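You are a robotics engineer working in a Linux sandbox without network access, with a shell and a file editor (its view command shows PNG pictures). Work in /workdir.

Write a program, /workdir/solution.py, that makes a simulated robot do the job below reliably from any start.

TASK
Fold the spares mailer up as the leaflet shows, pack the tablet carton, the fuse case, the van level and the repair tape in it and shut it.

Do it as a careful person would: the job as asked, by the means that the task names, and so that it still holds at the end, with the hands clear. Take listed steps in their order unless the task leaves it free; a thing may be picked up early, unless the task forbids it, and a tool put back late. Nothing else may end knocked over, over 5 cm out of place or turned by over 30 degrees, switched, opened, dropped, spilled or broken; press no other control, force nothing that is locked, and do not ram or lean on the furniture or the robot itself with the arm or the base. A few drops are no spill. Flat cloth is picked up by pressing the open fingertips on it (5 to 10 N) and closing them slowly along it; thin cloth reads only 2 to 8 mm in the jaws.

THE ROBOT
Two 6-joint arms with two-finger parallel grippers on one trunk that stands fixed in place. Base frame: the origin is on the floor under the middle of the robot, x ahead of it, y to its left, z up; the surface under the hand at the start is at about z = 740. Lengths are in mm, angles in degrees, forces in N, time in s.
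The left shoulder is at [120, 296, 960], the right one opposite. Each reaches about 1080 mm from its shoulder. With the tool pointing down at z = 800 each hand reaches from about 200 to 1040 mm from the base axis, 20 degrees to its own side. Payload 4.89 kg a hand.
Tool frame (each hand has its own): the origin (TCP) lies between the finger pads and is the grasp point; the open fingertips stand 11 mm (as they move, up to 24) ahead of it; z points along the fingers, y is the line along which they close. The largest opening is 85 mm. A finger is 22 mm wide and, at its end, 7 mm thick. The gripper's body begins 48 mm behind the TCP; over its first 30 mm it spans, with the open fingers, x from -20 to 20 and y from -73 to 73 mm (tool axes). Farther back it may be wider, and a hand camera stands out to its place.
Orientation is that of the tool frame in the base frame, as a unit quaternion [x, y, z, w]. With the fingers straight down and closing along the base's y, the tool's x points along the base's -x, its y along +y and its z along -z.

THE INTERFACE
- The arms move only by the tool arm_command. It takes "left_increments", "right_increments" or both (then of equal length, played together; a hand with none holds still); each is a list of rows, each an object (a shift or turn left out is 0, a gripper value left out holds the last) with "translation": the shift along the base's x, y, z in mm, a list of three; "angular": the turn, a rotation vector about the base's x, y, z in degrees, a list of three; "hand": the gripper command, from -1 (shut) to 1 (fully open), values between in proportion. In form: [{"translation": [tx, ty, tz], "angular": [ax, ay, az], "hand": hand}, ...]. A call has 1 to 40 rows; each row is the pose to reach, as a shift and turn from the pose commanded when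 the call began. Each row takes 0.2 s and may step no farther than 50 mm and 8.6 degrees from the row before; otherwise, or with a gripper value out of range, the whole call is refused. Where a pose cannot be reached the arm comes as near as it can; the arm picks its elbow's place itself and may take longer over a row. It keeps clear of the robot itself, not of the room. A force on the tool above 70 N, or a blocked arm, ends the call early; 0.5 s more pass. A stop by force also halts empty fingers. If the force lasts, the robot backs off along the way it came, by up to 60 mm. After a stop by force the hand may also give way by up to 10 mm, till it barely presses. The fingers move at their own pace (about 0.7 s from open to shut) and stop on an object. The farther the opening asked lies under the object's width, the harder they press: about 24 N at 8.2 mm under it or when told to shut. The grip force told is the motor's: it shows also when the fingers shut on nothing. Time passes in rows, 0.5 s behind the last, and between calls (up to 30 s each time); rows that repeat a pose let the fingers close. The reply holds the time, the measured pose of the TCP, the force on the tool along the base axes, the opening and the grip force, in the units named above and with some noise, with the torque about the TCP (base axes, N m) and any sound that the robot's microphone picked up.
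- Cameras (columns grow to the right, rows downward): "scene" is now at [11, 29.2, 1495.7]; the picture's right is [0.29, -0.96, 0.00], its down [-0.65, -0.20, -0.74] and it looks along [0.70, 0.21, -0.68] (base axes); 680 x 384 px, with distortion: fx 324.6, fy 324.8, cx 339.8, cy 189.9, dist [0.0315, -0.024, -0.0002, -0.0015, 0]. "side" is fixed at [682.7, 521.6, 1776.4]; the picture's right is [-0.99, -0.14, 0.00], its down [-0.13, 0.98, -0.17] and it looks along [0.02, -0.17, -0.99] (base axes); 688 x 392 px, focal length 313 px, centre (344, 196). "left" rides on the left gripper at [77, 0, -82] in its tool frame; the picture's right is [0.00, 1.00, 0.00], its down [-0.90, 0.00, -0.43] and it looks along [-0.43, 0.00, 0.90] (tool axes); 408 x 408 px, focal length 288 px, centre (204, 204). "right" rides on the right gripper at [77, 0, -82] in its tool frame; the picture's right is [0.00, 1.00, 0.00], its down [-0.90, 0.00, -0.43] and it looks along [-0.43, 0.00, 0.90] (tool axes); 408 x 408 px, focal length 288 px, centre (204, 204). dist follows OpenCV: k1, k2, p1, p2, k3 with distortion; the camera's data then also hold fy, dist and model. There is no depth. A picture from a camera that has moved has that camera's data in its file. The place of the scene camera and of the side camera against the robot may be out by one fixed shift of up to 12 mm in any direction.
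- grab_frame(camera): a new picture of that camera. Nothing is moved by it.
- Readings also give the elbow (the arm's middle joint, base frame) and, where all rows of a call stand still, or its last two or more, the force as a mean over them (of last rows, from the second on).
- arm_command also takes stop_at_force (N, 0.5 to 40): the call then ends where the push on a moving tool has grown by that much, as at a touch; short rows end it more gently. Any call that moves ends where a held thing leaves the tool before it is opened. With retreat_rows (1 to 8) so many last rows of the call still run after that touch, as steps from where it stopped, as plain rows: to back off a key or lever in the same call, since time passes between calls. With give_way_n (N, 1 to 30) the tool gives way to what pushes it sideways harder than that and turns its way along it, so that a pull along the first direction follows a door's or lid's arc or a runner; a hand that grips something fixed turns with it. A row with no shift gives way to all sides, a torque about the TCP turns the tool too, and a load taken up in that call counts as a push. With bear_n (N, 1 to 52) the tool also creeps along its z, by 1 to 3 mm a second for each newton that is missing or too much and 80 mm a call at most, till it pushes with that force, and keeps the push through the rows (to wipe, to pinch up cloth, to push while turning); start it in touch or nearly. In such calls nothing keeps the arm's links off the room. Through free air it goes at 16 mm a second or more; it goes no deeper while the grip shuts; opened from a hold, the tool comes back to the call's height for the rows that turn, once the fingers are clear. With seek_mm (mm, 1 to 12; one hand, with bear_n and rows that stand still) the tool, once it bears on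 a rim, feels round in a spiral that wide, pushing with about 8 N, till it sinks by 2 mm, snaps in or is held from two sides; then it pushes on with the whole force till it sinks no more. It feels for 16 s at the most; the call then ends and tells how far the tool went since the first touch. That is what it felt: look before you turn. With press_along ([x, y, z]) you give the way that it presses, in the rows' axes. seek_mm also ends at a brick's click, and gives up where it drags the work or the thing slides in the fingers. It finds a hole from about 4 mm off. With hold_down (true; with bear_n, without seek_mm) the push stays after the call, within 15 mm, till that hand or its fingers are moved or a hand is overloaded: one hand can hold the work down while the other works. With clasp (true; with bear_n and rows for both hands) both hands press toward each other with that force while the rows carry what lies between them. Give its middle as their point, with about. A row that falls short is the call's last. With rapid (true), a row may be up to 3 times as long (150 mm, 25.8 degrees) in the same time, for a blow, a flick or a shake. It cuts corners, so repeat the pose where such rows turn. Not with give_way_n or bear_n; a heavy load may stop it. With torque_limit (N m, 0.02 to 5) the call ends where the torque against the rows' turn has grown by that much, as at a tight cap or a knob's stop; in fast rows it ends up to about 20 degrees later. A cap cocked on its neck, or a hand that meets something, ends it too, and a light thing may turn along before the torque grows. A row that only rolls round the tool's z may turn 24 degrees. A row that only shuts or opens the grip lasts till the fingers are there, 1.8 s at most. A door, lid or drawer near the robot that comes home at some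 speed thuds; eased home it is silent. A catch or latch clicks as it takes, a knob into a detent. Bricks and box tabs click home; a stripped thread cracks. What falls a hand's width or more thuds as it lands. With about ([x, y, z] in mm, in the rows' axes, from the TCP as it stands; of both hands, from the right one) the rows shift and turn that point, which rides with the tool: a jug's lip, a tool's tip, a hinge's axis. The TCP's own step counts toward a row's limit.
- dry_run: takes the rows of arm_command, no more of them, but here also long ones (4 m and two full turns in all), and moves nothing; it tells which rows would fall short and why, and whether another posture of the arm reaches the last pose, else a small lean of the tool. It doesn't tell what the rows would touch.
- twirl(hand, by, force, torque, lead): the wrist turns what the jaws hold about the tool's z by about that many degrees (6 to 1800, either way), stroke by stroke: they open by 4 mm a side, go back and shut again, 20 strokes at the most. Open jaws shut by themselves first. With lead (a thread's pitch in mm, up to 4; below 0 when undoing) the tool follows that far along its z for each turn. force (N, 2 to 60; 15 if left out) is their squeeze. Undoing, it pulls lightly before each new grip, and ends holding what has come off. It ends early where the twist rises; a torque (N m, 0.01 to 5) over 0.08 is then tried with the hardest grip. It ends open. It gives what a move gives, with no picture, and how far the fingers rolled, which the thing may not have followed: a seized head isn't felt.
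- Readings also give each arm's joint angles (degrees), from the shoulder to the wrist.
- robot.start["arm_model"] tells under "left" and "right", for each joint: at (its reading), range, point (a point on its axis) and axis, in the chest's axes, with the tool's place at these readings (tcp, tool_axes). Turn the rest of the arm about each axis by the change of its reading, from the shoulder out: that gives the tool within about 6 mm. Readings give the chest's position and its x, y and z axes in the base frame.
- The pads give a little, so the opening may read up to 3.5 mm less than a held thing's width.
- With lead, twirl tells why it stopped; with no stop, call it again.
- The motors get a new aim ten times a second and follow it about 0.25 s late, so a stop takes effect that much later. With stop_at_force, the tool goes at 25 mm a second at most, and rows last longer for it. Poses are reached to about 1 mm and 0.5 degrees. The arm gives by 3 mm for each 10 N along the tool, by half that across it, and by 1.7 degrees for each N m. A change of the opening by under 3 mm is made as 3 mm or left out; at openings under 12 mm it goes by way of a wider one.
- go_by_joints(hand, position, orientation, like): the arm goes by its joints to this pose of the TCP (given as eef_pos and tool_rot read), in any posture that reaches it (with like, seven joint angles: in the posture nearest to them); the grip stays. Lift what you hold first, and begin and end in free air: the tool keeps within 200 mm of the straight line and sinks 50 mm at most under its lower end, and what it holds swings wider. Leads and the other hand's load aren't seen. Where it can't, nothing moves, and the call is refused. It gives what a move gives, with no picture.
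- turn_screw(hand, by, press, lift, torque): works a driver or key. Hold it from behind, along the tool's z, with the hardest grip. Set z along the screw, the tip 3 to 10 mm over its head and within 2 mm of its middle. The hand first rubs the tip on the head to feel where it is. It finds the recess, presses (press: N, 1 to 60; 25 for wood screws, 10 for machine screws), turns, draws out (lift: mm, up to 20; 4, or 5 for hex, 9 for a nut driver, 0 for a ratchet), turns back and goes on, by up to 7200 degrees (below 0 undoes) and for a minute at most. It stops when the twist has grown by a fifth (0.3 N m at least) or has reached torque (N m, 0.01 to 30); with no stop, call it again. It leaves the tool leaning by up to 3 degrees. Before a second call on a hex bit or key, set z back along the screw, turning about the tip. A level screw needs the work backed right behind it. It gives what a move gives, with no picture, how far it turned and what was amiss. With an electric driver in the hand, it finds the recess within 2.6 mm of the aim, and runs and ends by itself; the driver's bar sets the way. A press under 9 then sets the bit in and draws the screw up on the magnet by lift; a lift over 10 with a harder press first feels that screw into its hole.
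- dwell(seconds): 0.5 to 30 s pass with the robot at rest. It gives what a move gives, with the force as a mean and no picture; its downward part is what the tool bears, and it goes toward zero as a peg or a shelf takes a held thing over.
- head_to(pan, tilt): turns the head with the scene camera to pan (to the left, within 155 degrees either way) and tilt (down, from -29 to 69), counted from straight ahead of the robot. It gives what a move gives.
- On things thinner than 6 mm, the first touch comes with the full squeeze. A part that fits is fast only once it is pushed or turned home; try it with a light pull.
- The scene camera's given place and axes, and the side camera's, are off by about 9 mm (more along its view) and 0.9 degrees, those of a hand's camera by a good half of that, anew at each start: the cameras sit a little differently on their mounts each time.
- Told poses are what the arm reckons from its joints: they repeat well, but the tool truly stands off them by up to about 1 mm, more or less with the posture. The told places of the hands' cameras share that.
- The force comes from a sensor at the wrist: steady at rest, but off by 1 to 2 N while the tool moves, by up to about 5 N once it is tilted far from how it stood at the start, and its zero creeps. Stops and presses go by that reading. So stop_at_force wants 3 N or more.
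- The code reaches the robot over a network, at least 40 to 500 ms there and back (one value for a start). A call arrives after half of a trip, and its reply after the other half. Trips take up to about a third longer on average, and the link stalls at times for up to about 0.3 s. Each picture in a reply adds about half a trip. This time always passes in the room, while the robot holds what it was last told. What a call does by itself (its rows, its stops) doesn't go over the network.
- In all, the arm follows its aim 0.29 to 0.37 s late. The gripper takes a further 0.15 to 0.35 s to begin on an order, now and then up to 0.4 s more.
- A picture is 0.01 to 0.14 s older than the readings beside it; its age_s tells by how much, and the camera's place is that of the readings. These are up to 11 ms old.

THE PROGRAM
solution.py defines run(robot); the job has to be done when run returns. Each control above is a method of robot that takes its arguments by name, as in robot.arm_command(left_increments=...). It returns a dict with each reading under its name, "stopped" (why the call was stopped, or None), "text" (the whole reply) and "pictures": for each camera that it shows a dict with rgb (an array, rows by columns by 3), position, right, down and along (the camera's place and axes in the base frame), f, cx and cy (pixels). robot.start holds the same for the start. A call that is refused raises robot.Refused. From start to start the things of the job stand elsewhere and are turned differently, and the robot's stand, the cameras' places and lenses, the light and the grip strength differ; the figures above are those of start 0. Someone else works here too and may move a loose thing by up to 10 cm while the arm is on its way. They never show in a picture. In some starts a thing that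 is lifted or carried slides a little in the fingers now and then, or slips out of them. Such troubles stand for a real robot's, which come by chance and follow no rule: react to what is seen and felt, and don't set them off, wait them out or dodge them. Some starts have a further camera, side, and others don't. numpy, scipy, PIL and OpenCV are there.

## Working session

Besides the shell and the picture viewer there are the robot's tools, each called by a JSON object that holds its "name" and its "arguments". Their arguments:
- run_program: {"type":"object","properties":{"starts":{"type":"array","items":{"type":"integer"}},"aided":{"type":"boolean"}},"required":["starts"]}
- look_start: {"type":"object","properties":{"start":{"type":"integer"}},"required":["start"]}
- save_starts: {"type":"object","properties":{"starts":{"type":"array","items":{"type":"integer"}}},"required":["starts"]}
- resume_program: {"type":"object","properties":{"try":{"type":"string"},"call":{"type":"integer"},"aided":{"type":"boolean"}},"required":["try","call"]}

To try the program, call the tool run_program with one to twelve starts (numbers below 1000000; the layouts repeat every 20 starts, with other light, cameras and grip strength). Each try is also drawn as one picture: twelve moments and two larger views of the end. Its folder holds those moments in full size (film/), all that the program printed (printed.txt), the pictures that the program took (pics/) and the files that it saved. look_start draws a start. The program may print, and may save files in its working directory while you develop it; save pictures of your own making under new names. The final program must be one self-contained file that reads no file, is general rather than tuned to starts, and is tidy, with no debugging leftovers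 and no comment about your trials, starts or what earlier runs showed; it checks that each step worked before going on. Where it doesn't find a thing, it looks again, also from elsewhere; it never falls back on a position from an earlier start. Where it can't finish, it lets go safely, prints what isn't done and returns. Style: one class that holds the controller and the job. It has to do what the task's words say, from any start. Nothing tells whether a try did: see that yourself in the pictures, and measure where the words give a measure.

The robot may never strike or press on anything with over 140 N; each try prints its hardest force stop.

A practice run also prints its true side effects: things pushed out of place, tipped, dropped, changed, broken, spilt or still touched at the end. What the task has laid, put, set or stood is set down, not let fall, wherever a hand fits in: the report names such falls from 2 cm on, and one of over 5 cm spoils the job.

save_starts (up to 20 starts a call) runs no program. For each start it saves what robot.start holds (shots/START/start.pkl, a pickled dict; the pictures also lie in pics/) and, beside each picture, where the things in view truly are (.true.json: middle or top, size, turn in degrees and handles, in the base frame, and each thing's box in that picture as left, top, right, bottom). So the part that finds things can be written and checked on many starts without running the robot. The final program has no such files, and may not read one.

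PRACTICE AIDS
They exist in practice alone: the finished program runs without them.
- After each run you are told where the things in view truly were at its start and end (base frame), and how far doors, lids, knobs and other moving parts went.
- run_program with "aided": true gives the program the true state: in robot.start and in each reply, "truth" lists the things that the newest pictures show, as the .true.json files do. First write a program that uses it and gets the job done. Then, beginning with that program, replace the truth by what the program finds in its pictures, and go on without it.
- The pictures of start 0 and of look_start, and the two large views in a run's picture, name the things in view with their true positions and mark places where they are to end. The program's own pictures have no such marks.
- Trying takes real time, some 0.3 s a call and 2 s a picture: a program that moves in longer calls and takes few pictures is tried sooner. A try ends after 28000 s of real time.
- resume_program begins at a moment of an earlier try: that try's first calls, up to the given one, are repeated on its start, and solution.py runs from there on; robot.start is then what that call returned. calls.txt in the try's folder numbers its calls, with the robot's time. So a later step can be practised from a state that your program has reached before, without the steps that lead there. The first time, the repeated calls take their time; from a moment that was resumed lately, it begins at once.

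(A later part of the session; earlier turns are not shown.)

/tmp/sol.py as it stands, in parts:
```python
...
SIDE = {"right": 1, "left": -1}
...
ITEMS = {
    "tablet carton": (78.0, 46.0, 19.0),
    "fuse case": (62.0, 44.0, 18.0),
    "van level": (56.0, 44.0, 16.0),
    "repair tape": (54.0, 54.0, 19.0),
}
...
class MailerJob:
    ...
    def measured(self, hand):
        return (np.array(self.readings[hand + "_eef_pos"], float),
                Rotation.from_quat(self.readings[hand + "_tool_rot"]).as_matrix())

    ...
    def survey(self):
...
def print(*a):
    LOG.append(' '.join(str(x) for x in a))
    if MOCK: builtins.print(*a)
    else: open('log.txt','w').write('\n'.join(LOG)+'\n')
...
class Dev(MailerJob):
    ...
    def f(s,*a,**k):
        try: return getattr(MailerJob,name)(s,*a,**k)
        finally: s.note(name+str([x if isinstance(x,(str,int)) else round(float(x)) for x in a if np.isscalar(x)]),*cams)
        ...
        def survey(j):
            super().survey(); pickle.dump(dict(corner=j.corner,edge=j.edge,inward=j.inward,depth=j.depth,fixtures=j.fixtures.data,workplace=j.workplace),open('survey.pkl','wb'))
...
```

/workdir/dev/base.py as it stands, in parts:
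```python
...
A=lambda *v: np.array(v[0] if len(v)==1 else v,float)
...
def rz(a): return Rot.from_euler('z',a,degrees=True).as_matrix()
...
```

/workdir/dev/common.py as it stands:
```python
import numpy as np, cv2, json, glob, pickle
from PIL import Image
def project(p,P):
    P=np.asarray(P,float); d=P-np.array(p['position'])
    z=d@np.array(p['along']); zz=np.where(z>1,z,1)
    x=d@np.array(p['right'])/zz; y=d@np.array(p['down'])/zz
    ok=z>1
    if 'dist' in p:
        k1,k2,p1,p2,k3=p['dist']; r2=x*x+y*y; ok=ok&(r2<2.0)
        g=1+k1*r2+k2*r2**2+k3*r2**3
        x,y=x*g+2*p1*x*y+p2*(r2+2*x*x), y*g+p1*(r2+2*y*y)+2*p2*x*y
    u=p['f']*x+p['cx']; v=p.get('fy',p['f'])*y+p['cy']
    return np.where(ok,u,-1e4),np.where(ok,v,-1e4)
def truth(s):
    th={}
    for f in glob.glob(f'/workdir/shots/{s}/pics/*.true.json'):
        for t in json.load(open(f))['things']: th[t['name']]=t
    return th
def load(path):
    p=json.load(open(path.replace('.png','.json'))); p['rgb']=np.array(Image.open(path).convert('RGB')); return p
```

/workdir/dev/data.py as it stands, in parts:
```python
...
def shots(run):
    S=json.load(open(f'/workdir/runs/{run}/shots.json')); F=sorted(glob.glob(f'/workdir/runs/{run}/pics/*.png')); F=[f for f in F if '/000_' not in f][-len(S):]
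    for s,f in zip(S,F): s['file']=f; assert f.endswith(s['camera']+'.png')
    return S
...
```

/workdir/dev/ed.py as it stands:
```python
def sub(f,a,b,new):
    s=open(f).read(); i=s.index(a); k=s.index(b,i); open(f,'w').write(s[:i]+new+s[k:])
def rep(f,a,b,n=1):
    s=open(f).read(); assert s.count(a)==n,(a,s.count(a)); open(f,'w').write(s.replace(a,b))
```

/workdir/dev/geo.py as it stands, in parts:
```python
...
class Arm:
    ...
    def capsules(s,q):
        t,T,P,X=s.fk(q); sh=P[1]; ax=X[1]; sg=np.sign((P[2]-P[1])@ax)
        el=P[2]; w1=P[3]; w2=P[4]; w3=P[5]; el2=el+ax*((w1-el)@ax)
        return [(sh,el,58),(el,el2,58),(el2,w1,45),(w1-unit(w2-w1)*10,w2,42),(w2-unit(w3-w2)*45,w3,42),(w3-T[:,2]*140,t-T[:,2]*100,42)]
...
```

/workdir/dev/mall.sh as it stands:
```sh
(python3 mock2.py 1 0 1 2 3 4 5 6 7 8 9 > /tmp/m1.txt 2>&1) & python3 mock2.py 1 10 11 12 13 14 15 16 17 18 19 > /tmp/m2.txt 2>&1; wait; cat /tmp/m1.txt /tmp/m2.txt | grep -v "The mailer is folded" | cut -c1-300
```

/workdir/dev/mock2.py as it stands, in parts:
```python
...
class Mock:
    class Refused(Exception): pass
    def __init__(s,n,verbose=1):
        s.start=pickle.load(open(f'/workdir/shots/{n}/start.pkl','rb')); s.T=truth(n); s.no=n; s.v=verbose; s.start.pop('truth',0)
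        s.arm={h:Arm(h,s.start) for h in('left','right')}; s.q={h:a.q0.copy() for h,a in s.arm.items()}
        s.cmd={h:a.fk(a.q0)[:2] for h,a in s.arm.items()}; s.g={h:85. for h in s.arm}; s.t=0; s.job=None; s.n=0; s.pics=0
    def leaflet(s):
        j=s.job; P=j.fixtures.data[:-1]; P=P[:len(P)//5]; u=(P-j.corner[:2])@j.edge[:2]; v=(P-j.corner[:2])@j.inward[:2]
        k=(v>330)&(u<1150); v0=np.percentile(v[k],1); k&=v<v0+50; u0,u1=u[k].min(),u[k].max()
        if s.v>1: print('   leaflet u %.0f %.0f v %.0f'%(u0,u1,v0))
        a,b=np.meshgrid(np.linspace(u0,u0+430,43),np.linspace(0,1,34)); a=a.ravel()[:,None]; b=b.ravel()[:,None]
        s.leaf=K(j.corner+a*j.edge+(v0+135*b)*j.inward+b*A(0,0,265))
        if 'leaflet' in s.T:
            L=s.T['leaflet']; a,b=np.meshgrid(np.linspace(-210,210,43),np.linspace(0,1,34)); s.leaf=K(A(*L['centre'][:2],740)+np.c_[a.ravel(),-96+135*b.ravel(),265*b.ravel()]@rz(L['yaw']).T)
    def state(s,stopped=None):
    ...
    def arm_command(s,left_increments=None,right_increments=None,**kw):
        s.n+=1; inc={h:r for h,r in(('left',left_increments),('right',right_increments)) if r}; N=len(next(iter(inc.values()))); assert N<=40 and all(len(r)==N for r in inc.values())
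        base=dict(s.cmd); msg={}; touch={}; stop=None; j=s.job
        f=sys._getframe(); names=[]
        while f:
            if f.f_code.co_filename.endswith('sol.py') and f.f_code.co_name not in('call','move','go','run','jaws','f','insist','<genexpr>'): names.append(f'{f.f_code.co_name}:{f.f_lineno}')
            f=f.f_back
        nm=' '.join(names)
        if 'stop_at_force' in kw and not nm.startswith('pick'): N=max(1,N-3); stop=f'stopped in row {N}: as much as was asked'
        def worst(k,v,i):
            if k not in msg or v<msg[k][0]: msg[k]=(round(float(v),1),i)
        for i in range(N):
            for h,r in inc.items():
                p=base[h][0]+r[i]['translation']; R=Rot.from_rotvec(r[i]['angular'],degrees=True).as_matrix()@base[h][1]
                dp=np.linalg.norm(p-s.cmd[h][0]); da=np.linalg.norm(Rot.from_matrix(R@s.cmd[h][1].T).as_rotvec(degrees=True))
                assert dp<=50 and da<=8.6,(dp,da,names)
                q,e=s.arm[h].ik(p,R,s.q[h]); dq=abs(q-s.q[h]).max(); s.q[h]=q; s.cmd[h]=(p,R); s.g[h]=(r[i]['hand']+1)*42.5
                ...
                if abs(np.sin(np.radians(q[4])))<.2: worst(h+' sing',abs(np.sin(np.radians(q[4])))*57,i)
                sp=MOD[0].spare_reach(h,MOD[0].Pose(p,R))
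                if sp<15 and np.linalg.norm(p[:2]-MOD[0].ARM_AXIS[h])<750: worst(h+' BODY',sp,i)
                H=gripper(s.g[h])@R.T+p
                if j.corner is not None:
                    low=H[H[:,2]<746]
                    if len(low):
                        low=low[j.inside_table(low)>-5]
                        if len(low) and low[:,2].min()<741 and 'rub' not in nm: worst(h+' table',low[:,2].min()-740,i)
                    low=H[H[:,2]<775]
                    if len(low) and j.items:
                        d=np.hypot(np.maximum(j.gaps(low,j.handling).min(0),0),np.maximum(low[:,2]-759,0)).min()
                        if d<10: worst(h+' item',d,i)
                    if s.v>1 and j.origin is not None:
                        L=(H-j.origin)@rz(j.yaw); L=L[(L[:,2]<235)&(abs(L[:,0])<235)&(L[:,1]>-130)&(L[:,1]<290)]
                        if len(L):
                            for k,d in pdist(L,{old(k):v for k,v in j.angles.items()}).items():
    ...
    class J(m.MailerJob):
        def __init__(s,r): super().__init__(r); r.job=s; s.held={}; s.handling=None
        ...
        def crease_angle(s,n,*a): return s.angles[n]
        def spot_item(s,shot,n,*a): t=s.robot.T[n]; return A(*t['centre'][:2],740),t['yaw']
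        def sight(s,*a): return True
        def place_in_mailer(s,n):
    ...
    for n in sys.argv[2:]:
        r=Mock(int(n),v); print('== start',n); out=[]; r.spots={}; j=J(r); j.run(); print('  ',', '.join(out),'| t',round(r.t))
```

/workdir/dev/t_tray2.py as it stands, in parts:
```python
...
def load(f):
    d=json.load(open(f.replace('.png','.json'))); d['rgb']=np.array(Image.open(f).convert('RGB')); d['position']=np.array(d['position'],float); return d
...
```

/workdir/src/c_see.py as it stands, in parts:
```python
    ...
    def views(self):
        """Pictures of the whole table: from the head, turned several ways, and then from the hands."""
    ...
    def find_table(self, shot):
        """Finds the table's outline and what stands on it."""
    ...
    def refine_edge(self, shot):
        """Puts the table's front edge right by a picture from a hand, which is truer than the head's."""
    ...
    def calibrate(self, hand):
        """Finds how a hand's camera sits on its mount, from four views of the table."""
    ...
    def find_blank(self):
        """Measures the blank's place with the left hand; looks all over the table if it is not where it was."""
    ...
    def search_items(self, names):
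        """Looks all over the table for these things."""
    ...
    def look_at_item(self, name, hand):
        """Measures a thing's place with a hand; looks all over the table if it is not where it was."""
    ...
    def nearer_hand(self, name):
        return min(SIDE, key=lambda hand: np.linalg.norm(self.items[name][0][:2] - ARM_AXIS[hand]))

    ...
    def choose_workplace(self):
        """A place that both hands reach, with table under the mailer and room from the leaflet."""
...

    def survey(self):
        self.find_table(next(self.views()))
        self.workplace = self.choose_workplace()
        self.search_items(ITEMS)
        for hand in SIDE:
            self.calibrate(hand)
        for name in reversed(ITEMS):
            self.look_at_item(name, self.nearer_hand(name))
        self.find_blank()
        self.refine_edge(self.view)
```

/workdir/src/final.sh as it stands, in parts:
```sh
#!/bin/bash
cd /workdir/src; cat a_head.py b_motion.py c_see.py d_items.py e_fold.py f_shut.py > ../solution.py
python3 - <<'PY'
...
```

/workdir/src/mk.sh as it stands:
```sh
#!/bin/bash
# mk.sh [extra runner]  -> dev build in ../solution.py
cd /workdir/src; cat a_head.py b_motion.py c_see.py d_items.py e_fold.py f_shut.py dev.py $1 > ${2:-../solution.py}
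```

```bash
cd /workdir; grep -h "pick\|set_down\|draw_nearer\|table" runs/060_start226/log.txt | head -30; echo; grep -h "pick\|set_down\|draw_nearer\|table" runs/060_start229/log.txt | head -30; python3 - <<'E'
import sys; sys.path.insert(0,'dev')
from common import truth
for n in (0,4,6,9): print(n, {k:(v['centre'],v['yaw'],v.get('size')) for k,v in truth(n).items() if k in('leaflet','tablet carton','fuse case')})
E
```

```text
table [213. 267. 740.] 0.0 822.0 edge shift 0 now -267 work [520.  70. 740.] mounts {'right': array([-4.6, -3.4, -9.2,  0. ,  0.1,  0.3]), 'left': array([ 1. , -1.8,  5.9,  0.3, -0.6, -0.1])}
67 t118 pick['van level', 'left']   | L [-0. -0. -0.] 44.1 R [ 0.  0. -0.] 85.1
71 t126 set_down['van level', 'left', 20]   | L [-0. -0. -1.] 63.8 R [ 0.  0. -0.] 85.1
83 t152 pick['repair tape', 'left']   | L [-0.  0. -1.] 50.5 R [ 1.  0. -0.] 85.1
87 t161 set_down['repair tape', 'left', 20]   | L [-0. -0. -0.] 70.7 R [ 0.  0. -1.] 85.1
151 t312 pick['tablet carton', 'right']   | L [-0.  0.  0.] 85.1 R [ 0.  0. -2.] 53.6
155 t321 set_down['tablet carton', 'right', 20]   | L [-0. -0. -0.] 85.1 R [-0.  1. -1.] 74.5
166 t342 pick['fuse case', 'left']   | L [ 2. -1.  0.] 61.9 R [ 0.  0. -0.] 74.5
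170 t350 set_down['fuse case', 'left', 20]   | L [ 2. -1.  0.] 82.1 R [ 0.  0. -0.] 74.5
253 t541 pick['tablet carton', 'right']   | L [-0.  0. -0.] 85.1 R [ 1.  0. -1.] 45.2
261 t558 set_down['tablet carton', 'right', 7]   | L [ 0.  0. -0.] 85.1 R [ 0. -0. -1.] 52.4
278 t590 pick['fuse case', 'left']   | L [-0.  1. -1.] 44.1 R [ 0.  0. -0.] 85.1
286 t609 set_down['fuse case', 'left', 7]   | L [1. 0. 0.] 50.9 R [ 1. -0. -0.] 85.1
303 t639 pick['van level', 'right']   | L [-0.  0. -1.] 84.7 R [ 0.  1. -1.] 44.1
310 t655 set_down['van level', 'right', 7]   | L [-0.  0. -1.] 84.7 R [ 0.  0. -1.] 50.9
326 t678 pick['repair tape', 'right']   | L [-0.  0. -0.] 84.7 R [ 0.  0. -2.] 50.5
333 t692 set_down['repair tape', 'right', 7]   | L [-0.  0. -0.] 84.7 R [ 0.  0. -2.] 58.1

table [213.9 271.3 740. ] -1.5000000000000002 814.0 edge shift -28 now -305 work [520.  70. 740.] mounts {'right': array([ 4. ,  0.1, -4.3,  1. ,  0.1, -0.2]), 'left': array([ 2.5, -8. ,  2.3, -0. , -0.1, -0.3])}
66 t112 pick['tablet carton', 'left']   | L [-0. -0. -1.] 45.5 R [ 1. -0.  0.] 85.3
70 t124 set_down['tablet carton', 'left', 20]   | L [ 0. -0. -1.] 65.3 R [ 0. -0. -0.] 85.3
88 t151 pick['van level', 'left']   | L [-0. -0.  0.] 43.9 R [-0. -1.  0.] 85.3
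92 t159 set_down['van level', 'left', 20]   | L [0. 0. 0.] 64.0 R [ 0. -1.  0.] 85.3
104 t185 pick['repair tape', 'left']   | L [ 0.  0. -0.] 49.7 R [ 0. -0.  0.] 85.3
108 t193 set_down['repair tape', 'left', 20]   | L [-0. -0.  0.] 69.9 R [-0. -0.  0.] 85.3
164 t331 pick['fuse case', 'right']   | L [-0. -0.  1.] 85.3 R [-1.  0. -2.] 46.3
168 t341 set_down['fuse case', 'right', 20]   | L [-0. -0.  1.] 85.3 R [-0. -1. -2.] 66.8
252 t530 pick['tablet carton', 'right']   | L [-0. -1.  1.] 85.3 R [ 1. -1. -0.] 45.2
259 t547 set_down['tablet carton', 'right', 7]   | L [-1. -0.  1.] 85.3 R [-1. -0. -2.] 52.5
275 t570 pick['fuse case', 'right']   | L [-0. -0.  1.] 85.3 R [ 0. -1. -1.] 43.9
283 t586 set_down['fuse case', 'right', 7]   | L [-1. -0.  1.] 85.3 R [-0. -0. -0.] 50.7
299 t610 pick['van level', 'right']   | L [-1. -0.  1.] 85.3 R [ 1. -2.  0.] 43.9
306 t626 set_down['van level', 'right', 7]   | L [-0.  0.  1.] 85.3 R [ 0. -1. -1.] 51.2
322 t649 pick['repair tape', 'right']   | L [-1. -0.  1.] 85.3 R [ 0. -1. -1.] 49.7
329 t662 set_down['repair tape', 'right', 7]   | L [-1. -0.  1.] 85.3 R [-1. -1. -2.] 57.2
0 {'tablet carton': ([1110.0, 373.0, 749.0], -134.0, [78.0, 46.0, 19.0]), 'fuse case': ([925.0, 605.0, 749.0], 14.0, [62.0, 44.0, 18.0])}
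4 {'tablet carton': ([1025.0, -16.0, 749.0], 1.0, [78.0, 46.0, 19.0]), 'fuse case': ([1059.0, 198.0, 749.0], 129.0, [62.0, 44.0, 18.0]), 'leaflet': ([740.0, -310.0, 873.0], -178.0, [420.0, 193.0, 265.0])}
6 {'tablet carton': ([1019.0, -23.0, 749.0], -120.0, [78.0, 46.0, 19.0]), 'fuse case': ([1080.0, 147.0, 749.0], -123.0, [62.0, 44.0, 18.0])}
9 {'tablet carton': ([1004.0, 180.0, 749.0], -24.0, [78.0, 46.0, 19.0]), 'fuse case': ([1061.0, -79.0, 749.0], -175.0, [62.0, 44.0, 18.0]), 'leaflet': ([881.0, -301.0, 873.0], -178.0, [420.0, 193.0, 265.0])}
```

```bash
cd /workdir; ls runs/060_start226 runs/060_start226/film | head -40; sed -n 1,60p dev/geo.py
```

```text
runs/060_start226:
calls.txt
film
film.png
log.txt
pics
printed.txt
shots.json
solution.py
survey.pkl

runs/060_start226/film:
00_0s.png
01_41s.png
02_88s.png
03_149s.png
04_236s.png
05_329s.png
06_428s.png
07_507s.png
08_630s.png
09_764s.png
10_858s.png
11_891s.png
import numpy as np, pickle, cv2
from scipy.spatial.transform import Rotation as Rot
from PIL import Image
from base import A,unit,rz,rot,frame
np.set_printoptions(suppress=True,precision=1,linewidth=160)
START=pickle.load(open('/workdir/shots/0/start.pkl','rb'))
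class Arm:
    def __init__(s,h,st=START):
        m=st['arm_model'][h]; i=[0,1,3,4,5,6]
        s.q0=A(m['at'])[i]; s.lim=A(m['range'])[i]; s.pt=A(m['point'])[i]+A(0,0,960); s.ax=A(m['axis'])[i]; s.ax/=np.linalg.norm(s.ax,axis=1)[:,None]
        s.tcp=A(m['tcp'])+A(0,0,960); s.R=Rot.from_matrix(A(m['tool_axes']).T).as_matrix()
    def fk(s,q):
        R=np.eye(3); t=np.zeros(3); P=[];X=[]
        Rs=Rot.from_rotvec(s.ax*np.radians(q-s.q0)[:,None]).as_matrix()
        for p,a,r in zip(s.pt,s.ax,Rs):
            P.append(R@p+t); X.append(R@a); t=R@(p-r@p)+t; R=R@r
        return R@s.tcp+t,R@s.R,np.array(P),np.array(X)
    def ik(s,p,R,q,n=30):
        q=q.copy()
        for _ in range(n):
            t,T,P,X=s.fk(q); e=np.r_[p-t,200*Rot.from_matrix(R@T.T).as_rotvec()]
            if np.linalg.norm(e)<.05: break
            J=np.vstack([np.cross(X,t-P).T,200*X.T]); d=np.degrees(J.T@np.linalg.solve(J@J.T+25*np.eye(6),e))
            q=np.clip(q+d*min(1,15/abs(d).max()),s.lim[:,0],s.lim[:,1])
        return q,np.linalg.norm(e)
    def capsules(s,q):
        t,T,P,X=s.fk(q); sh=P[1]; ax=X[1]; sg=np.sign((P[2]-P[1])@ax)
        el=P[2]; w1=P[3]; w2=P[4]; w3=P[5]; el2=el+ax*((w1-el)@ax)
        return [(sh,el,58),(el,el2,58),(el2,w1,45),(w1-unit(w2-w1)*10,w2,42),(w2-unit(w3-w2)*45,w3,42),(w3-T[:,2]*140,t-T[:,2]*100,42)]
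def tiplen(g): return 24.3-13.3*(g/85)**2.1
def boxpts(lo,hi,h=3):
    g=[np.linspace(a,b,max(2,int(np.ceil((b-a)/h))+1)) for a,b in zip(lo,hi)]
    P=np.stack(np.meshgrid(*g,indexing='ij'),-1).reshape(-1,3)
    return P[((P==A(lo))|(P==A(hi))).any(1)]
def link(a,b,r,w,h=3):
    a,b=A(a),A(b); L=np.linalg.norm(b-a); u=(b-a)/L
    P=boxpts((-w,-r*.7,-r),(w,L+r*.7,r),h)
    return np.c_[P[:,0],a[0]+u[0]*P[:,1]-u[1]*P[:,2],a[1]+u[1]*P[:,1]+u[0]*P[:,2]]
_c={}
def gripper(g):
    g=round(g)
    if g in _c: return _c[g]
    L=tiplen(g); y=g/2
    kn=A(y+25,L-50); el=A(62+4*g/85,-71-10*g/85)
    F=[boxpts((-11,y,L-38),(11,y+6.3,L),2),boxpts((-7.5,y+6,L-42),(7.5,y+13.5,L-7),2.5),link((y+7.5,L-45),kn,6.5,13),link(kn,el,6.5,17,4),link((y+7.5,L-45),(13,-78),6.5,19,4),link(el,(31,-84),6,10,4)]
    F=np.vstack(F); F=np.vstack([F,F*A(1,-1,1)])
    B=[boxpts((-17,-18,-80),(17,18,-56),5)]
    for z in range(-68,-200,-6):
        a=np.linspace(0,2*np.pi,36,endpoint=False); r=min(39,22+(-68-z)*.8); B.append(np.c_[r*np.cos(a),r*np.sin(a),a*0+z])
    C=boxpts((-14,-17,-34),(14,17,0),4)@np.array([[.9026,0,.4305],[0,1,0],[-.4305,0,.9026]])+A(77,0,-82)
    _c[g]=np.vstack([F]+B+[C,boxpts((-54,-21,-128),(-30,21,-83),4),boxpts((35,-6,-125),(75,6,-105),5)]); return _c[g]
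def hand(p,R,g): return gripper(g)@R.T+p
# panel: parent, pivot(x,y), outward direction, outline
def mir(P): return [(-x,y) for x,y in P]
def sym(P): return P+mir(P)[::-1]
PAN={'base':(None,(0,0),(0,0),sym([(98.2,-56.5),(98.2,56.5)])),
 'front':('base',(0,-56.5),(0,-1),sym([(95,-56.5),(95,-114.5)])),
 'back':('base',(0,56.5),(0,1),sym([(95,56.5),(95,114.8)])),
 'lid':('back',(0,114.8),(0,1),sym([(87,114.8),(87,224.2)])),
 'tuck':('lid',(0,224.2),(0,1),sym([(84,224.2),(84,255),(78,270),(64,276)]))}
```

```bash
cd /workdir/dev; cat > leafcheck.py <<'E'
import sys,json,glob,numpy as np
from geo import *
from scipy.spatial import cKDTree as K
import pickle
for d in sys.argv[1:]:
    S=json.load(open(d+'/shots.json'))
    L=[(s['n'],s['truth']['leaflet']) for s in S if 'leaflet' in s['truth']]
    if not L: print(d,'no leaflet'); continue
    pos=np.array([t['centre']+[t['yaw']] for n,t in L]); t=L[0][1]
    a,b=np.meshgrid(np.linspace(-210,210,85),np.linspace(0,1,60)); leaf=K(A(*t['centre'][:2],740)+np.c_[a.ravel(),-96+135*b.ravel(),265*b.ravel()]@rz(t['yaw']).T)
    best=[]
    for s in S:
        for h in('left','right'):
            arm=Arm(h); q=np.array(s['readings'][h+'_joint angles'])[[0,1,3,4,5,6]]
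            C=arm.capsules(q)
            for k,(a,b,r) in enumerate(C[2:]):
                P=a+(b-a)*np.linspace(0,1,15)[:,None]; dd=leaf.query(P)[0]-r; best.append((round(dd.min()),s['n'],h,k,P[dd.argmin()].round()))
    print(d,t['centre'],t['yaw'],'moved',np.ptp(pos,axis=0),min(best,key=lambda x:x[0]))
E
python3 leafcheck.py ../runs/060_*
```

```text
../runs/060_start224 [740.0, -310.0, 873.0] -178.0 moved [0. 0. 0. 0.] (57, 305, 'right', 1, array([ 445., -296.,  996.]))
../runs/060_start225 [1107.0, 124.0, 873.0] -132.0 moved [0. 0. 0. 0.] (109, 308, 'right', 3, array([802., -57., 896.]))
../runs/060_start226 [951.0, -290.0, 873.0] -169.0 moved [0. 0. 0. 0.] (17, 148, 'right', 1, array([ 830., -265.,  964.]))
../runs/060_start227 [1125.0, 169.0, 873.0] -131.0 moved [0. 0. 0. 0.] (199, 92, 'right', 3, array([721.,  72., 904.]))
../runs/060_start228 [1047.0, 39.0, 873.0] -127.0 moved [0. 0. 0. 0.] (165, 145, 'left', 3, array([996., 381., 895.]))
../runs/060_start229 [881.0, -301.0, 873.0] -178.0 moved [1. 5. 0. 1.] (26, 272, 'right', 1, array([ 694., -276., 1016.]))
../runs/060_start230 [1053.0, 26.0, 873.0] -124.0 moved [0. 0. 0. 0.] (138, 119, 'left', 3, array([844.,  98., 905.]))
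../runs/060_start231 [1092.0, 77.0, 873.0] -117.0 moved [0. 0. 0. 0.] (197, 142, 'left', 3, array([1024.,  492.,  883.]))
../runs/060_start232 [1232.0, 4.0, 873.0] -130.0 moved [0. 0. 0. 0.] (135, 113, 'right', 3, array([899., -97., 901.]))
../runs/060_start233 [1051.0, 21.0, 873.0] -145.0 moved [0. 0. 0. 0.] (95, 299, 'right', 3, array([ 777., -191.,  990.]))
../runs/060_start234 [1068.0, 62.0, 873.0] -138.0 moved [0. 0. 0. 0.] (136, 84, 'right', 1, array([ 772.,  -50., 1048.]))
../runs/060_start235 [1128.0, 87.0, 873.0] -138.0 moved [0. 0. 0. 0.] (182, 313, 'right', 3, array([ 778., -152.,  990.]))
```

```bash
cd /workdir/dev; python3 - <<'E'
import json,glob,numpy as np
for d in sorted(glob.glob('../runs/0[3-6]*_start*')):
    try: S=json.load(open(d+'/shots.json'))
    except Exception: continue
    L=[(s['n'],s['truth']['leaflet']['centre'],s['truth']['leaflet']['yaw']) for s in S if 'leaflet' in s['truth']]
    if not L: continue
    ch=[L[0]]+[b for a,b in zip(L,L[1:]) if a[1:]!=b[1:]]
    if len(ch)>1: print(d,int(d.split('start')[1])%20,[(a,b) for a,b in zip(L,L[1:]) if a[1:]!=b[1:]])
E
sed -n '/^15[0-9] /,/^17[0-9] /p' ../runs/060_start229/log.txt | head -30; sed -n 150,172p ../runs/060_start229/calls.txt | cut -c1-220
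```

```text
../runs/060_start229 9 [((161, [881.0, -301.0, 873.0], -178.0), (268, [880.0, -306.0, 873.0], -177.0))]
157 t321 sight fc True [-1.5  0.4] 0
161 t326 sight fc True [-4.7  1.9] 0
164 t331 pick['fuse case', 'right']   | L [-0. -0.  1.] 85.3 R [-1.  0. -2.] 46.3
168 t341 set_down['fuse case', 'right', 20]   | L [-0. -0.  1.] 85.3 R [-0. -1. -2.] 66.8
172 t349 track r True 0.24 moved 1 off [0.6 0.3] -0.3 tilt 0 rfe=95
150 305.8 s arm_command
151 307.2 s arm_command
152 308.6 s arm_command
153 311.9 s arm_command
154 315.5 s arm_command
155 320.0 s arm_command
156 321.0 s arm_command
157 321.1 s grab_frame
158 323.3 s arm_command
159 324.6 s arm_command
160 325.6 s arm_command
161 325.7 s grab_frame
162 328.1 s arm_command
163 329.8 s arm_command
164 331.2 s arm_command
165 335.0 s arm_command
166 337.7 s arm_command
167 339.3 s arm_command
168 341.1 s arm_command
169 344.7 s arm_command
170 347.8 s arm_command
171 348.8 s arm_command
172 348.9 s grab_frame
```

```bash
cd /workdir/dev; cat > fixcheck.py <<'E'
import json,glob,numpy as np,pickle
from geo import *
for d in sorted(glob.glob('../runs/0[4-6]*_start*')):
    try: S=json.load(open(d+'/shots.json')); T=pickle.load(open(d+'/survey.pkl','rb'))
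    except Exception: continue
    L=[s['truth']['leaflet'] for s in S if 'leaflet' in s['truth']]
    if not L: continue
    t=L[0]; R=rz(t['yaw']); P=T['fixtures'][:-1]; P=P[:len(P)//5]
    Q=(P-t['centre'][:2])@R[:2,:2]; k=(abs(Q[:,0])<190)&(Q[:,1]>-170)&(Q[:,1]<100)
    if not k.any(): print(d,'none'); continue
    foot=np.percentile(Q[k,1],1)+96
    k=(Q[:,1]<foot-96+30)&(Q[:,1]>-170)&(abs(Q[:,0])<300); ends=(Q[k,0].min()+210,Q[k,0].max()-210)
    first=next(s for s in S if len(s['items'])==4); 
    fb=next(s for s in S if 'find_blank' in s['caller'])
    sh=np.array([np.array(fb['items'][n][0])-first['items'][n][0] for n in first['items']])[:,:2]
    nsc=sum(s['camera']=='scene' for s in S if s['n']<first['n'])
    m=np.median(sh,0)@R[:2,:2]
    print(d[8:],int(d.split('start')[1])%20,'foot err %.0f ends %.0f %.0f | shift %s -> %.0f'%(foot,*ends,m.round(),foot+m[1]),nsc,(sh@R[:2,:2])[:,1].round())
E
python3 fixcheck.py
```

```text
044_start142 2 foot err 3 ends -34 13 | shift [-16.   2.] -> 4 2 [ 5.  6.  1. -1.]
044_start143 3 foot err -25 ends -86 -27 | shift [28. 27.] -> 1 2 [32. 31. 21. 23.]
044_start144 4 foot err 22 ends -82 -26 | shift [ 46. -16.] -> 6 2 [-22. -17. -12. -16.]
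044_start146 6 foot err -1 ends -30 16 | shift [-6.  4.] -> 3 2 [-1. -3.  8.  9.]
044_start147 7 foot err 35 ends -61 -18 | shift [ 13. -26.] -> 9 2 [-26. -22. -24. -31.]
044_start149 9 foot err 3 ends -41 3 | shift [-9. -1.] -> 2 2 [ 2.  3. -6. -5.]
044_start150 10 foot err 4 ends -20 1 | shift [-4. -2.] -> 2 2 [ 2.  6. -6. -4.]
044_start151 11 foot err 29 ends -10 12 | shift [ -2. -24.] -> 5 2 [-32. -26. -23. -21.]
044_start152 12 foot err 18 ends -27 1 | shift [ -2. -14.] -> 3 2 [-15. -13. -15. -15.]
044_start153 13 foot err -5 ends -27 16 | shift [-5.  7.] -> 3 2 [ 2.  2. 13. 10.]
044_start154 14 foot err -21 ends -61 -19 | shift [18. 23.] -> 2 2 [27. 27. 18. 21.]
044_start159 19 foot err -14 ends -62 -19 | shift [19. 14.] -> 0 2 [21. 19.  8. 11.]
060_start224 4 foot err -17 ends -19 9 | shift [-26.  13.] -> -5 2 [17. 12.  6. 14.]
060_start225 5 foot err 4 ends -38 1 | shift [ 1. -2.] -> 1 4 [-2. -5. -2.  7.]
060_start226 6 foot err 21 ends -59 -16 | shift [ 15. -14.] -> 7 2 [-17. -17. -12. -12.]
060_start227 7 foot err 43 ends -88 -42 | shift [ 42. -30.] -> 13 2 [-42. -35. -22. -27.]
060_start228 8 foot err -2 ends -41 -18 | shift [19.  9.] -> 7 2 [ 5. 12.  6.  7.]
060_start229 9 foot err 23 ends -49 -9 | shift [ 11. -21.] -> 2 2 [-26. -27. -16. -13.]
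060_start230 10 foot err -17 ends -24 -10 | shift [ 4. 18.] -> 1 2 [21. 22. 14. 16.]
060_start231 11 foot err 5 ends -33 -13 | shift [12.  0.] -> 5 2 [-2.  3. -0. -2.]
060_start232 12 foot err 10 ends -45 -13 | shift [10. -7.] -> 3 2 [-4. -5. -9. -9.]
060_start233 13 foot err 13 ends -87 -38 | shift [48. -7.] -> 7 2 [-2. -7. -4. -7.]
060_start234 14 foot err -18 ends 1 15 | shift [-24.  16.] -> -3 2 [18. 23. 10. 14.]
060_start235 15 foot err 23 ends -60 -15 | shift [ 23. -16.] -> 7 2 [-24. -20.  -8. -12.]
```

```bash
cd /workdir/dev; python3 - <<'E'
import json,glob,pickle,numpy as np
from common import truth
L={}
for d in sorted(glob.glob('../runs/0*_start*')):
    try: S=json.load(open(d+'/shots.json'))
    except Exception: continue
    n=int(d.split('start')[1].split('_')[0])%20
    for s in S:
        if 'leaflet' in (s.get('truth') or {}) and isinstance(s['truth'],dict): L.setdefault(n,s['truth']['leaflet']); break
for n in range(20):
    t=truth(n)
    if 'leaflet' in t: L.setdefault(n,t['leaflet'])
print({n:(L[n]['centre'],L[n]['yaw']) for n in sorted(L)})
pickle.dump(L,open('leaflets.pkl','wb'))
print(len(glob.glob('../runs/*/survey.pkl')), sorted(set(f.split('/')[2][:3] for f in glob.glob('../runs/*/survey.pkl'))))
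E
```

```text
{0: ([1064.0, 45.0, 873.0], -134.0), 1: ([994.0, 50.0, 873.0], -136.0), 2: ([1055.0, 12.0, 873.0], -151.0), 3: ([1117.0, 68.0, 873.0], -153.0), 4: ([740.0, -310.0, 873.0], -178.0), 5: ([1107.0, 124.0, 873.0], -132.0), 6: ([951.0, -290.0, 873.0], -169.0), 7: ([1125.0, 169.0, 873.0], -131.0), 8: ([1047.0, 39.0, 873.0], -127.0), 9: ([881.0, -301.0, 873.0], -178.0), 10: ([1053.0, 26.0, 873.0], -124.0), 11: ([1092.0, 77.0, 873.0], -117.0), 12: ([1232.0, 4.0, 873.0], -130.0), 13: ([1051.0, 21.0, 873.0], -145.0), 14: ([1068.0, 62.0, 873.0], -138.0), 15: ([1128.0, 87.0, 873.0], -138.0), 16: ([1142.0, 149.0, 873.0], -130.0), 17: ([1031.0, -3.0, 873.0], -132.0), 18: ([1063.0, 72.0, 873.0], -131.0), 19: ([1017.0, 2.0, 873.0], -140.0)}
79 ['024', '025', '028', '031', '032', '034', '044', '052', '060']
```

```bash
cd /workdir/dev; python3 - <<'E'
s=open('mock2.py').read()
s=s.replace("""    def __init__(s,n,verbose=1):
""","""    def __init__(s,n,verbose=1):
        s.case=None; s.err={}
        if '_' in str(n):
            import json
            s.case=n; n=int(n.split('start')[1])%20; S=json.load(open(f'/workdir/runs/{s.case}/shots.json'))
            first=next(x for x in S if len(x['items'])==4); fb=next(x for x in S if 'find_blank' in x['caller'])
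            s.err={k:np.array(first['items'][k][0])-fb['items'][k][0] for k in first['items']}
        n=int(n)
""")
s=s.replace("""        if 'leaflet' in s.T:
            L=s.T['leaflet'];""","""        if 1:
            L=pickle.load(open('/workdir/dev/leaflets.pkl','rb'))[s.no];""")
s=s.replace("if 'stop_at_force' in kw and not nm.startswith('pick'):","if 'stop_at_force' in kw and not nm.startswith(('pick','tuck_flap_in')):")
s=s.replace("    if F:\n","    if j.robot.case: F=[f'/workdir/runs/{j.robot.case}/survey.pkl']\n    if F:\n")
s=s.replace("""return A(*t['centre'][:2],740),t['yaw']
        def sight(s,*a): return True""","""return A(*t['centre'][:2],740)+s.robot.err.get(n,0),t['yaw']
        def sight(s,n,*a):
            if n in s.robot.err: s.items[n]=(s.items[n][0]-s.robot.err.pop(n),s.items[n][1])
            return True""")
s=s.replace("r=Mock(int(n),v)","r=Mock(n,v)")
s=s.replace("if len(low) and low[:,2].min()<741 and 'rub' not in nm:","if len(low) and low[:,2].min()<741 and 'rub' not in nm and 'latch' not in nm:")
open('mock2.py','w').write(s)
open('mcases.sh','w').write('''# mcases.sh OUT pattern : mock over the surveys of earlier runs
C=$(ls -d /workdir/runs/*/survey.pkl | cut -d/ -f4 | grep -E "${2:-.}")
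echo $C | xargs -n 6 -P $(nproc) sh -c 'python3 mock2.py 1 "$@" > /tmp/mc_$$.txt 2>&1; cat /tmp/mc_$$.txt' _ | grep -v "The mailer is folded" | cut -c1-260 > $1
''')
E
nproc; time bash mcases.sh /tmp/before.txt; grep -c "== start" /tmp/before.txt; grep -B0 "Stopped\|Trying\|Error" /tmp/before.txt | sort | uniq -c; python3 - <<'E'
import re
cur=None; res={}
for l in open('/tmp/before.txt'):
    if l.startswith('== start'): cur=l.split()[-1]
    for k,v in re.findall(r"'(\w+ (?:leaflet|wall))': \(([-\d.]+)",l):
        key=(int(cur.split('start')[1])%20,cur,k); res[key]=min(res.get(key,(99,)),(float(v),l.split("['")[1][:60]))
for k in sorted(res): print(k,res[k])
E
```

```text
2
79
(4, '024_start44', 'right leaflet') (13.7, "fold_ear:1217', 'fold_side_wall:1361', 'fold_right_side:1394")
(4, '024_start44', 'right wall') (8.9, "travel:445', 'watch:519', 'look_at_item:764'] {'right wall':")
(4, '028_start84', 'right leaflet') (4.7, "fold_ear:1217', 'fold_side_wall:1361', 'fold_right_side:1394")
(4, '031_start84', 'right leaflet') (4.7, "fold_ear:1217', 'fold_side_wall:1361', 'fold_right_side:1394")
(4, '044_start144', 'right leaflet') (-13.8, "fold_ear:1217', 'fold_side_wall:1361', 'fold_right_side:1394")
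(4, '052_start204', 'right leaflet') (4.7, "fold_ear:1217', 'fold_side_wall:1361', 'fold_right_side:1394")
(4, '060_start224', 'right leaflet') (13.7, "fold_ear:1217', 'fold_side_wall:1361', 'fold_right_side:1394")
(4, '060_start224', 'right wall') (10.9, "travel:445', 'watch:519', 'look_at_item:764'] {'right wall':")
(6, '060_start226', 'right leaflet') (4.1, "pick:915', 'set_aside:1005', 'bring_nearer:1036'] {'right le")
(9, '024_start49', 'right leaflet') (8.0, "pick:915', 'set_aside:1005', 'bring_nearer:1036'] {'right le")
(9, '024_start49', 'right wall') (13.1, "travel:445', 'watch:519', 'look_at_item:764'] {'right wall':")
(9, '025_start69', 'right leaflet') (8.0, "pick:915', 'set_aside:1005', 'bring_nearer:1036'] {'right le")
(9, '032_start109', 'right leaflet') (8.0, "pick:915', 'set_aside:1005', 'bring_nearer:1036'] {'right le")
(9, '032_start109', 'right wall') (11.3, "travel:445', 'watch:519', 'look_at_item:764'] {'right wall':")
(9, '044_start149', 'right leaflet') (8.0, "pick:915', 'set_aside:1005', 'bring_nearer:1036'] {'right le")
(9, '044_start149', 'right wall') (12.5, "look:506', 'watch:520', 'look_at_item:764'] {'right wall': (")
(9, '052_start209', 'right leaflet') (-0.5, "haul:935', 'set_aside:1008', 'bring_nearer:1036'] {'right le")
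(9, '060_start229', 'right leaflet') (-0.5, "haul:935', 'set_aside:1008', 'bring_nearer:1036'] {'right le")
(9, '060_start229', 'right wall') (11.5, "travel:445', 'watch:519', 'look_at_item:764'] {'right wall':")
(19, '044_start159', 'right leaflet') (15.0, "haul:935', 'set_aside:1008', 'clear_way:1021'] {'right leafl")
real	3m58.061s
user	7m22.006s
sys	0m1.031s
```

```bash
cd /workdir/src; PYTHONPATH=../dev python3 - <<'E'
from ed import *
s=open('c_see.py').read()
a=s.index('    def survey(self):')
s=s[:a]+'''    def survey(self):
        self.find_table(next(self.views()))
        self.workplace = self.choose_workplace()
        self.search_items(ITEMS)
        rough = dict(self.items)
        for hand in SIDE:
            self.calibrate(hand)
        for name in reversed(ITEMS):
            self.look_at_item(name, self.nearer_hand(name))
        # The head has misplaced the leaflet by as much as the things, which the hands have now measured.
        correction = np.median([self.items[name][0] - rough[name][0] for name in ITEMS], axis=0)
        self.fixtures = cKDTree(self.fixtures.data + correction[:2])
        self.find_blank()
        self.refine_edge(self.view)
        self.workplace = self.choose_workplace()
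'''
open('c_see.py','w').write(s)
E
cd ../dev; cat > msum.py <<'E'
import re,sys
cur=None; res={}; W={}
for l in open(sys.argv[1]):
    if l.startswith('== start'): cur=l.split()[-1]; n=int(cur.split('start')[1])%20
    elif 'Stopped' in l or 'Trying' in l or 'Error' in l: print(cur,l.strip())
    m=re.search(r'route (\S+) \[([^\]]*)\]',l)
    if m: W.setdefault(n,[]).append(','.join(m.group(2).split())+'/%s/t%s'%(m.group(1),l.split()[-1]))
    for k,v in re.findall(r"'([\w ]+)': \(([-\d.]+)",l):
        key=(n,k); res.setdefault(key,{}); res[key][cur[:3]]=min(res[key].get(cur[:3],(99,)),(float(v),l.split("['")[1].split(':')[0]))
for k in sorted(res): print(k,res[k])
for n in sorted(W): print(n,*W[n])
E
bash mcases.sh /tmp/after.txt; python3 msum.py /tmp/before.txt; echo; python3 msum.py /tmp/after.txt
```

```text
(4, 'left BODY') {'024': (9.4, 'haul'), '028': (12.5, 'haul'), '031': (12.5, 'haul'), '052': (12.5, 'haul'), '060': (9.4, 'haul')}
(4, 'right leaflet') {'024': (13.7, 'fold_ear'), '028': (4.7, 'fold_ear'), '031': (4.7, 'fold_ear'), '044': (-13.8, 'fold_ear'), '052': (4.7, 'fold_ear'), '060': (13.7, 'fold_ear')}
(4, 'right wall') {'024': (8.9, 'travel'), '060': (10.9, 'travel')}
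(6, 'right leaflet') {'060': (4.1, 'pick')}
(9, 'arms') {'044': (-21.9, 'travel'), '052': (-14.3, 'travel')}
(9, 'hands') {'044': (10.8, 'travel')}
(9, 'right item') {'024': (9.4, 'fold_ear'), '025': (8.4, 'fold_ear')}
(9, 'right leaflet') {'024': (8.0, 'pick'), '025': (8.0, 'pick'), '032': (8.0, 'pick'), '044': (8.0, 'pick'), '052': (-0.5, 'haul'), '060': (-0.5, 'haul')}
(9, 'right wall') {'024': (13.1, 'travel'), '032': (11.3, 'travel'), '044': (12.5, 'look'), '060': (11.5, 'travel')}
(14, 'left limit2') {'028': (5.6, 'travel'), '031': (5.6, 'travel'), '032': (5.6, 'travel'), '034': (5.6, 'travel'), '044': (5.6, 'travel'), '060': (5.6, 'travel')}
(19, 'right leaflet') {'044': (15.0, 'haul')}
0 510,30/70/t742 500,50/61/t741 500,50/62/t741 490,80/60/t741 490,60/61/t741
1 480,30/38/t766 470,60/43/t767 500,10/31/t766
2 500,40/45/t794 500,30/45/t795 490,60/44/t795 500,20/40/t795 500,50/70/t795
3 500,50/58/t807 500,50/58/t807 480,90/59/t804 480,90/59/t804 500,50/58/t807 490,70/59/t805
4 440,100/34/t756 440,90/35/t756 440,90/35/t756 460,70/33/t788 440,90/35/t756 440,100/34/t756
5 480,90/65/t755 510,10/21/t753 490,60/42/t755 500,50/36/t753
6 520,90/54/t824 520,80/54/t826 520,80/54/t826 520,100/54/t827 520,70/51/t795 520,90/54/t825
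7 480,90/59/t784 490,50/58/t785 510,10/49/t786 510,30/58/t786 500,30/58/t786
8 500,50/84/t804 490,60/99/t789 500,40/77/t789 500,60/87/t789
9 520,90/36/t801 520,80/38/t802 520,100/44/t801 520,80/99/t830 520,90/49/t789 520,100/44/t787
10 510,20/60/t801 500,40/60/t801 500,40/60/t801 510,40/57/t801 490,50/60/t801
11 490,60/79/t766 500,50/42/t766 510,10/44/t768 500,50/71/t766
12 540,-50/45/t765 540,-50/45/t765 540,-60/43/t765
13 500,60/54/t767 490,60/51/t771 510,30/59/t768
14 500,70/53/t834 500,70/53/t834 510,60/53/t834 480,90/44/t837 520,70/51/t836 500,50/50/t835
15 490,80/102/t786 500,30/57/t772
16 490,70/59/t787
17 510,30/58/t783
18 500,30/89/t792
19 490,80/51/t785 510,60/51/t789 490,60/52/t787

(4, 'left BODY') {'024': (9.4, 'haul'), '028': (12.5, 'haul'), '031': (12.5, 'haul'), '044': (9.4, 'haul'), '052': (6.7, 'haul')}
(4, 'right leaflet') {'024': (13.7, 'fold_ear'), '028': (4.7, 'fold_ear'), '031': (4.7, 'fold_ear'), '044': (13.7, 'fold_ear'), '060': (10.3, 'crease_wing')}
(4, 'right trunk') {'060': (99,)}
(4, 'right wall') {'024': (8.9, 'travel'), '060': (10.9, 'travel')}
(9, 'arms') {'044': (-21.9, 'travel'), '052': (-14.3, 'travel')}
(9, 'hands') {'044': (10.8, 'travel')}
(9, 'right item') {'024': (9.4, 'fold_ear'), '025': (8.4, 'fold_ear')}
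(9, 'right leaflet') {'024': (8.0, 'pick'), '025': (8.0, 'pick'), '032': (8.0, 'pick'), '044': (7.5, 'haul'), '052': (8.0, 'pick'), '060': (8.0, 'pick')}
(9, 'right wall') {'024': (13.1, 'travel'), '032': (11.3, 'travel'), '044': (12.5, 'look'), '060': (11.5, 'travel')}
(14, 'left limit2') {'028': (5.6, 'travel'), '031': (5.6, 'travel'), '032': (5.6, 'travel'), '034': (5.6, 'travel'), '044': (5.6, 'travel'), '060': (5.6, 'travel')}
0 510,30/70/t742 500,50/61/t741 500,50/62/t741 490,80/60/t741 490,60/61/t741
1 480,30/38/t766 460,30/42/t766 480,10/32/t767
2 500,40/45/t794 510,40/41/t795 490,60/43/t796 510,30/41/t794 500,50/46/t794
3 500,50/58/t807 500,50/58/t807 480,90/59/t804 480,90/59/t804 500,50/58/t807 490,70/59/t805
4 440,100/34/t756 440,90/35/t756 440,90/35/t756 440,100/34/t757 440,110/38/t753 460,100/39/t789
5 480,90/65/t755 510,10/21/t753 500,50/36/t753 490,60/42/t755
6 520,90/54/t824 520,80/54/t826 520,80/54/t826 520,100/54/t826 520,90/54/t826 520,70/51/t824
7 480,90/59/t784 490,50/58/t785 510,10/49/t786 500,30/58/t786 510,30/58/t786
8 500,50/84/t804 490,60/83/t789 500,60/80/t788 500,40/77/t789
9 520,90/36/t801 520,80/38/t802 520,100/44/t801 520,80/99/t831 520,90/49/t790 520,100/44/t802
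10 510,20/60/t801 500,40/60/t801 500,40/60/t801 510,40/57/t801 490,50/60/t801
11 490,60/79/t766 500,50/42/t766 510,10/44/t766 500,50/71/t766
12 540,-50/45/t765 540,-50/45/t765 540,-60/43/t765
13 500,60/49/t767 490,60/59/t771 500,20/46/t766
14 500,70/53/t835 500,70/53/t834 510,60/53/t834 480,90/69/t837 520,70/58/t836 500,50/76/t835
15 490,80/102/t786 500,30/57/t772
16 490,70/59/t787
17 510,30/58/t783
18 500,30/78/t792
19 490,80/57/t785 480,30/51/t786 490,60/58/t787
```

```bash
cd /workdir/dev; grep -A14 "== start 044_start149\|== start 052_start209" /tmp/after.txt | cut -c1-250; grep -A8 "== start 060_start224" /tmp/after.txt | cut -c1-250
```

```text
== start 044_start149
      call 45 23 ['haul:939', 'set_aside:1012', 'clear_way:1025'] {'arms': (23.0, 21)} {}
      call 48 5 ['set_down:950', 'set_aside:1013', 'clear_way:1025'] {'arms': (-19.3, 4)} {}
      call 49 26 ['travel:445', 'park:450', 'set_aside:1018'] {'arms': (-21.9, 0), 'hands': (10.8, 3)} {}
      call 130 4 ['pick:919', 'set_aside:1009', 'bring_nearer:1040'] {'right leaflet': (8.0, 3)} {}
      call 131 1 ['pick:921', 'set_aside:1009', 'bring_nearer:1040'] {'right leaflet': (8.0, 0)} {}
      call 132 3 ['pick:922', 'set_aside:1009', 'bring_nearer:1040'] {'right leaflet': (12.1, 0)} {}
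      call 133 19 ['haul:939', 'set_aside:1012', 'bring_nearer:1040'] {'right leaflet': (7.5, 8)} {}
      call 194 15 ['travel:445', 'watch:519', 'look_at_item:764'] {'right wall': (12.5, 13)} {}
      call 195 1 ['look:506', 'watch:520', 'look_at_item:764'] {'right wall': (12.5, 0)} {}
   tc l12/c18->[ 520 -380], vl l0/c0->[260 -20], rt l0/c0->[ 360 -200], twist 39 clear 158, slide -27,0 clear 169, route 99 [520  80], rt l0/c0->[880 180], fc r43/c229->[810 -80], pack fc r14/c21 | t 831
== start 044_start150
   vl r0/c0->[ 730 -190], slide -142,20 clear 44, slide -63,10 clear 42, rt r12/c12->[ 710 -300], route 60 [500  40], fc l12/c12->[680 270], drag l tc, tc l30/c81->[790 210] | t 801
== start 044_start151
   vl r0/c0->[ 740 -170], rt r0/c0->[ 680 -270], slide -76,0 clear 25, route 42 [500  50], tc l0/c0->[680 280], fc l37/c58->[850 170] | t 766
--
== start 052_start209
      call 61 5 ['set_down:950', 'set_aside:1013', 'clear_way:1025'] {'arms': (-2.3, 4)} {}
      call 62 26 ['travel:445', 'park:450', 'set_aside:1018'] {'arms': (-14.3, 0)} {}
      call 116 4 ['pick:919', 'set_aside:1009', 'bring_nearer:1040'] {'right leaflet': (8.0, 3)} {}
      call 117 1 ['pick:921', 'set_aside:1009', 'bring_nearer:1040'] {'right leaflet': (8.0, 0)} {}
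      call 118 3 ['pick:922', 'set_aside:1009', 'bring_nearer:1040'] {'right leaflet': (12.1, 0)} {}
   tc l12/c18->[290 -40], vl l0/c0->[ 510 -350], rt l0/c0->[320  70], twist 39 clear 158, slide -27,-0 clear 169, route 49 [520  90], fc r43/c268->[810 -80], pack fc r14/c36 | t 790
== start 052_start210
   vl r0/c0->[ 730 -190], slide -146,20 clear 42, slide -67,10 clear 39, rt r12/c12->[ 690 -300], route 57 [510  40], fc l12/c12->[690 270], drag l tc, tc l30/c81->[800 210] | t 801
== start 052_start211
   vl r0/c0->[ 700 -220], rt r0/c0->[ 800 -160], slide -59,0 clear 20, route 44 [510  10], tc l0/c0->[690 240], fc l37/c58->[700 340] | t 766
== start 060_start224
      call 137 28 ['fold_ear:1221', 'fold_side_wall:1365', 'fold_right_side:1398'] {'right leaflet': (13.1, 6)} {}
      call 210 14 ['travel:445', 'watch:519', 'look_at_item:764'] {'right wall': (10.9, 10)} {}
      call 229 3 ['travel:445', 'pick:908', 'carry_in:1051'] {'right trunk': (99.4, 2)} {}
== start 060_start224
      call 137 28 ['fold_ear:1221', 'fold_side_wall:1365', 'fold_right_side:1398'] {'right leaflet': (13.1, 6)} {}
      call 210 14 ['travel:445', 'watch:519', 'look_at_item:764'] {'right wall': (10.9, 10)} {}
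      call 229 3 ['travel:445', 'pick:908', 'carry_in:1051'] {'right trunk': (99.4, 2)} {}
      call 276 39 ['crease_wing:1460', 'fold_wing:1473', 'shut:1543'] {'right leaflet': (10.3, 18)} {}
   vl l0/c0->[270 -30], rt l0/c0->[270  80], slide -84,-0 clear 22, route 39 [460 100], tc l43/c49->[830 190], fc l37/c37->[750 -70] | t 789
== start 060_start225
   vl r0/c0->[ 740 -170], slide -115,-0 clear 95, slide -35,-0 clear 126, route 42 [490  60], tc l12/c18->[670 290], fc l43/c64->[840 180] | t 755
== start 060_start226
```

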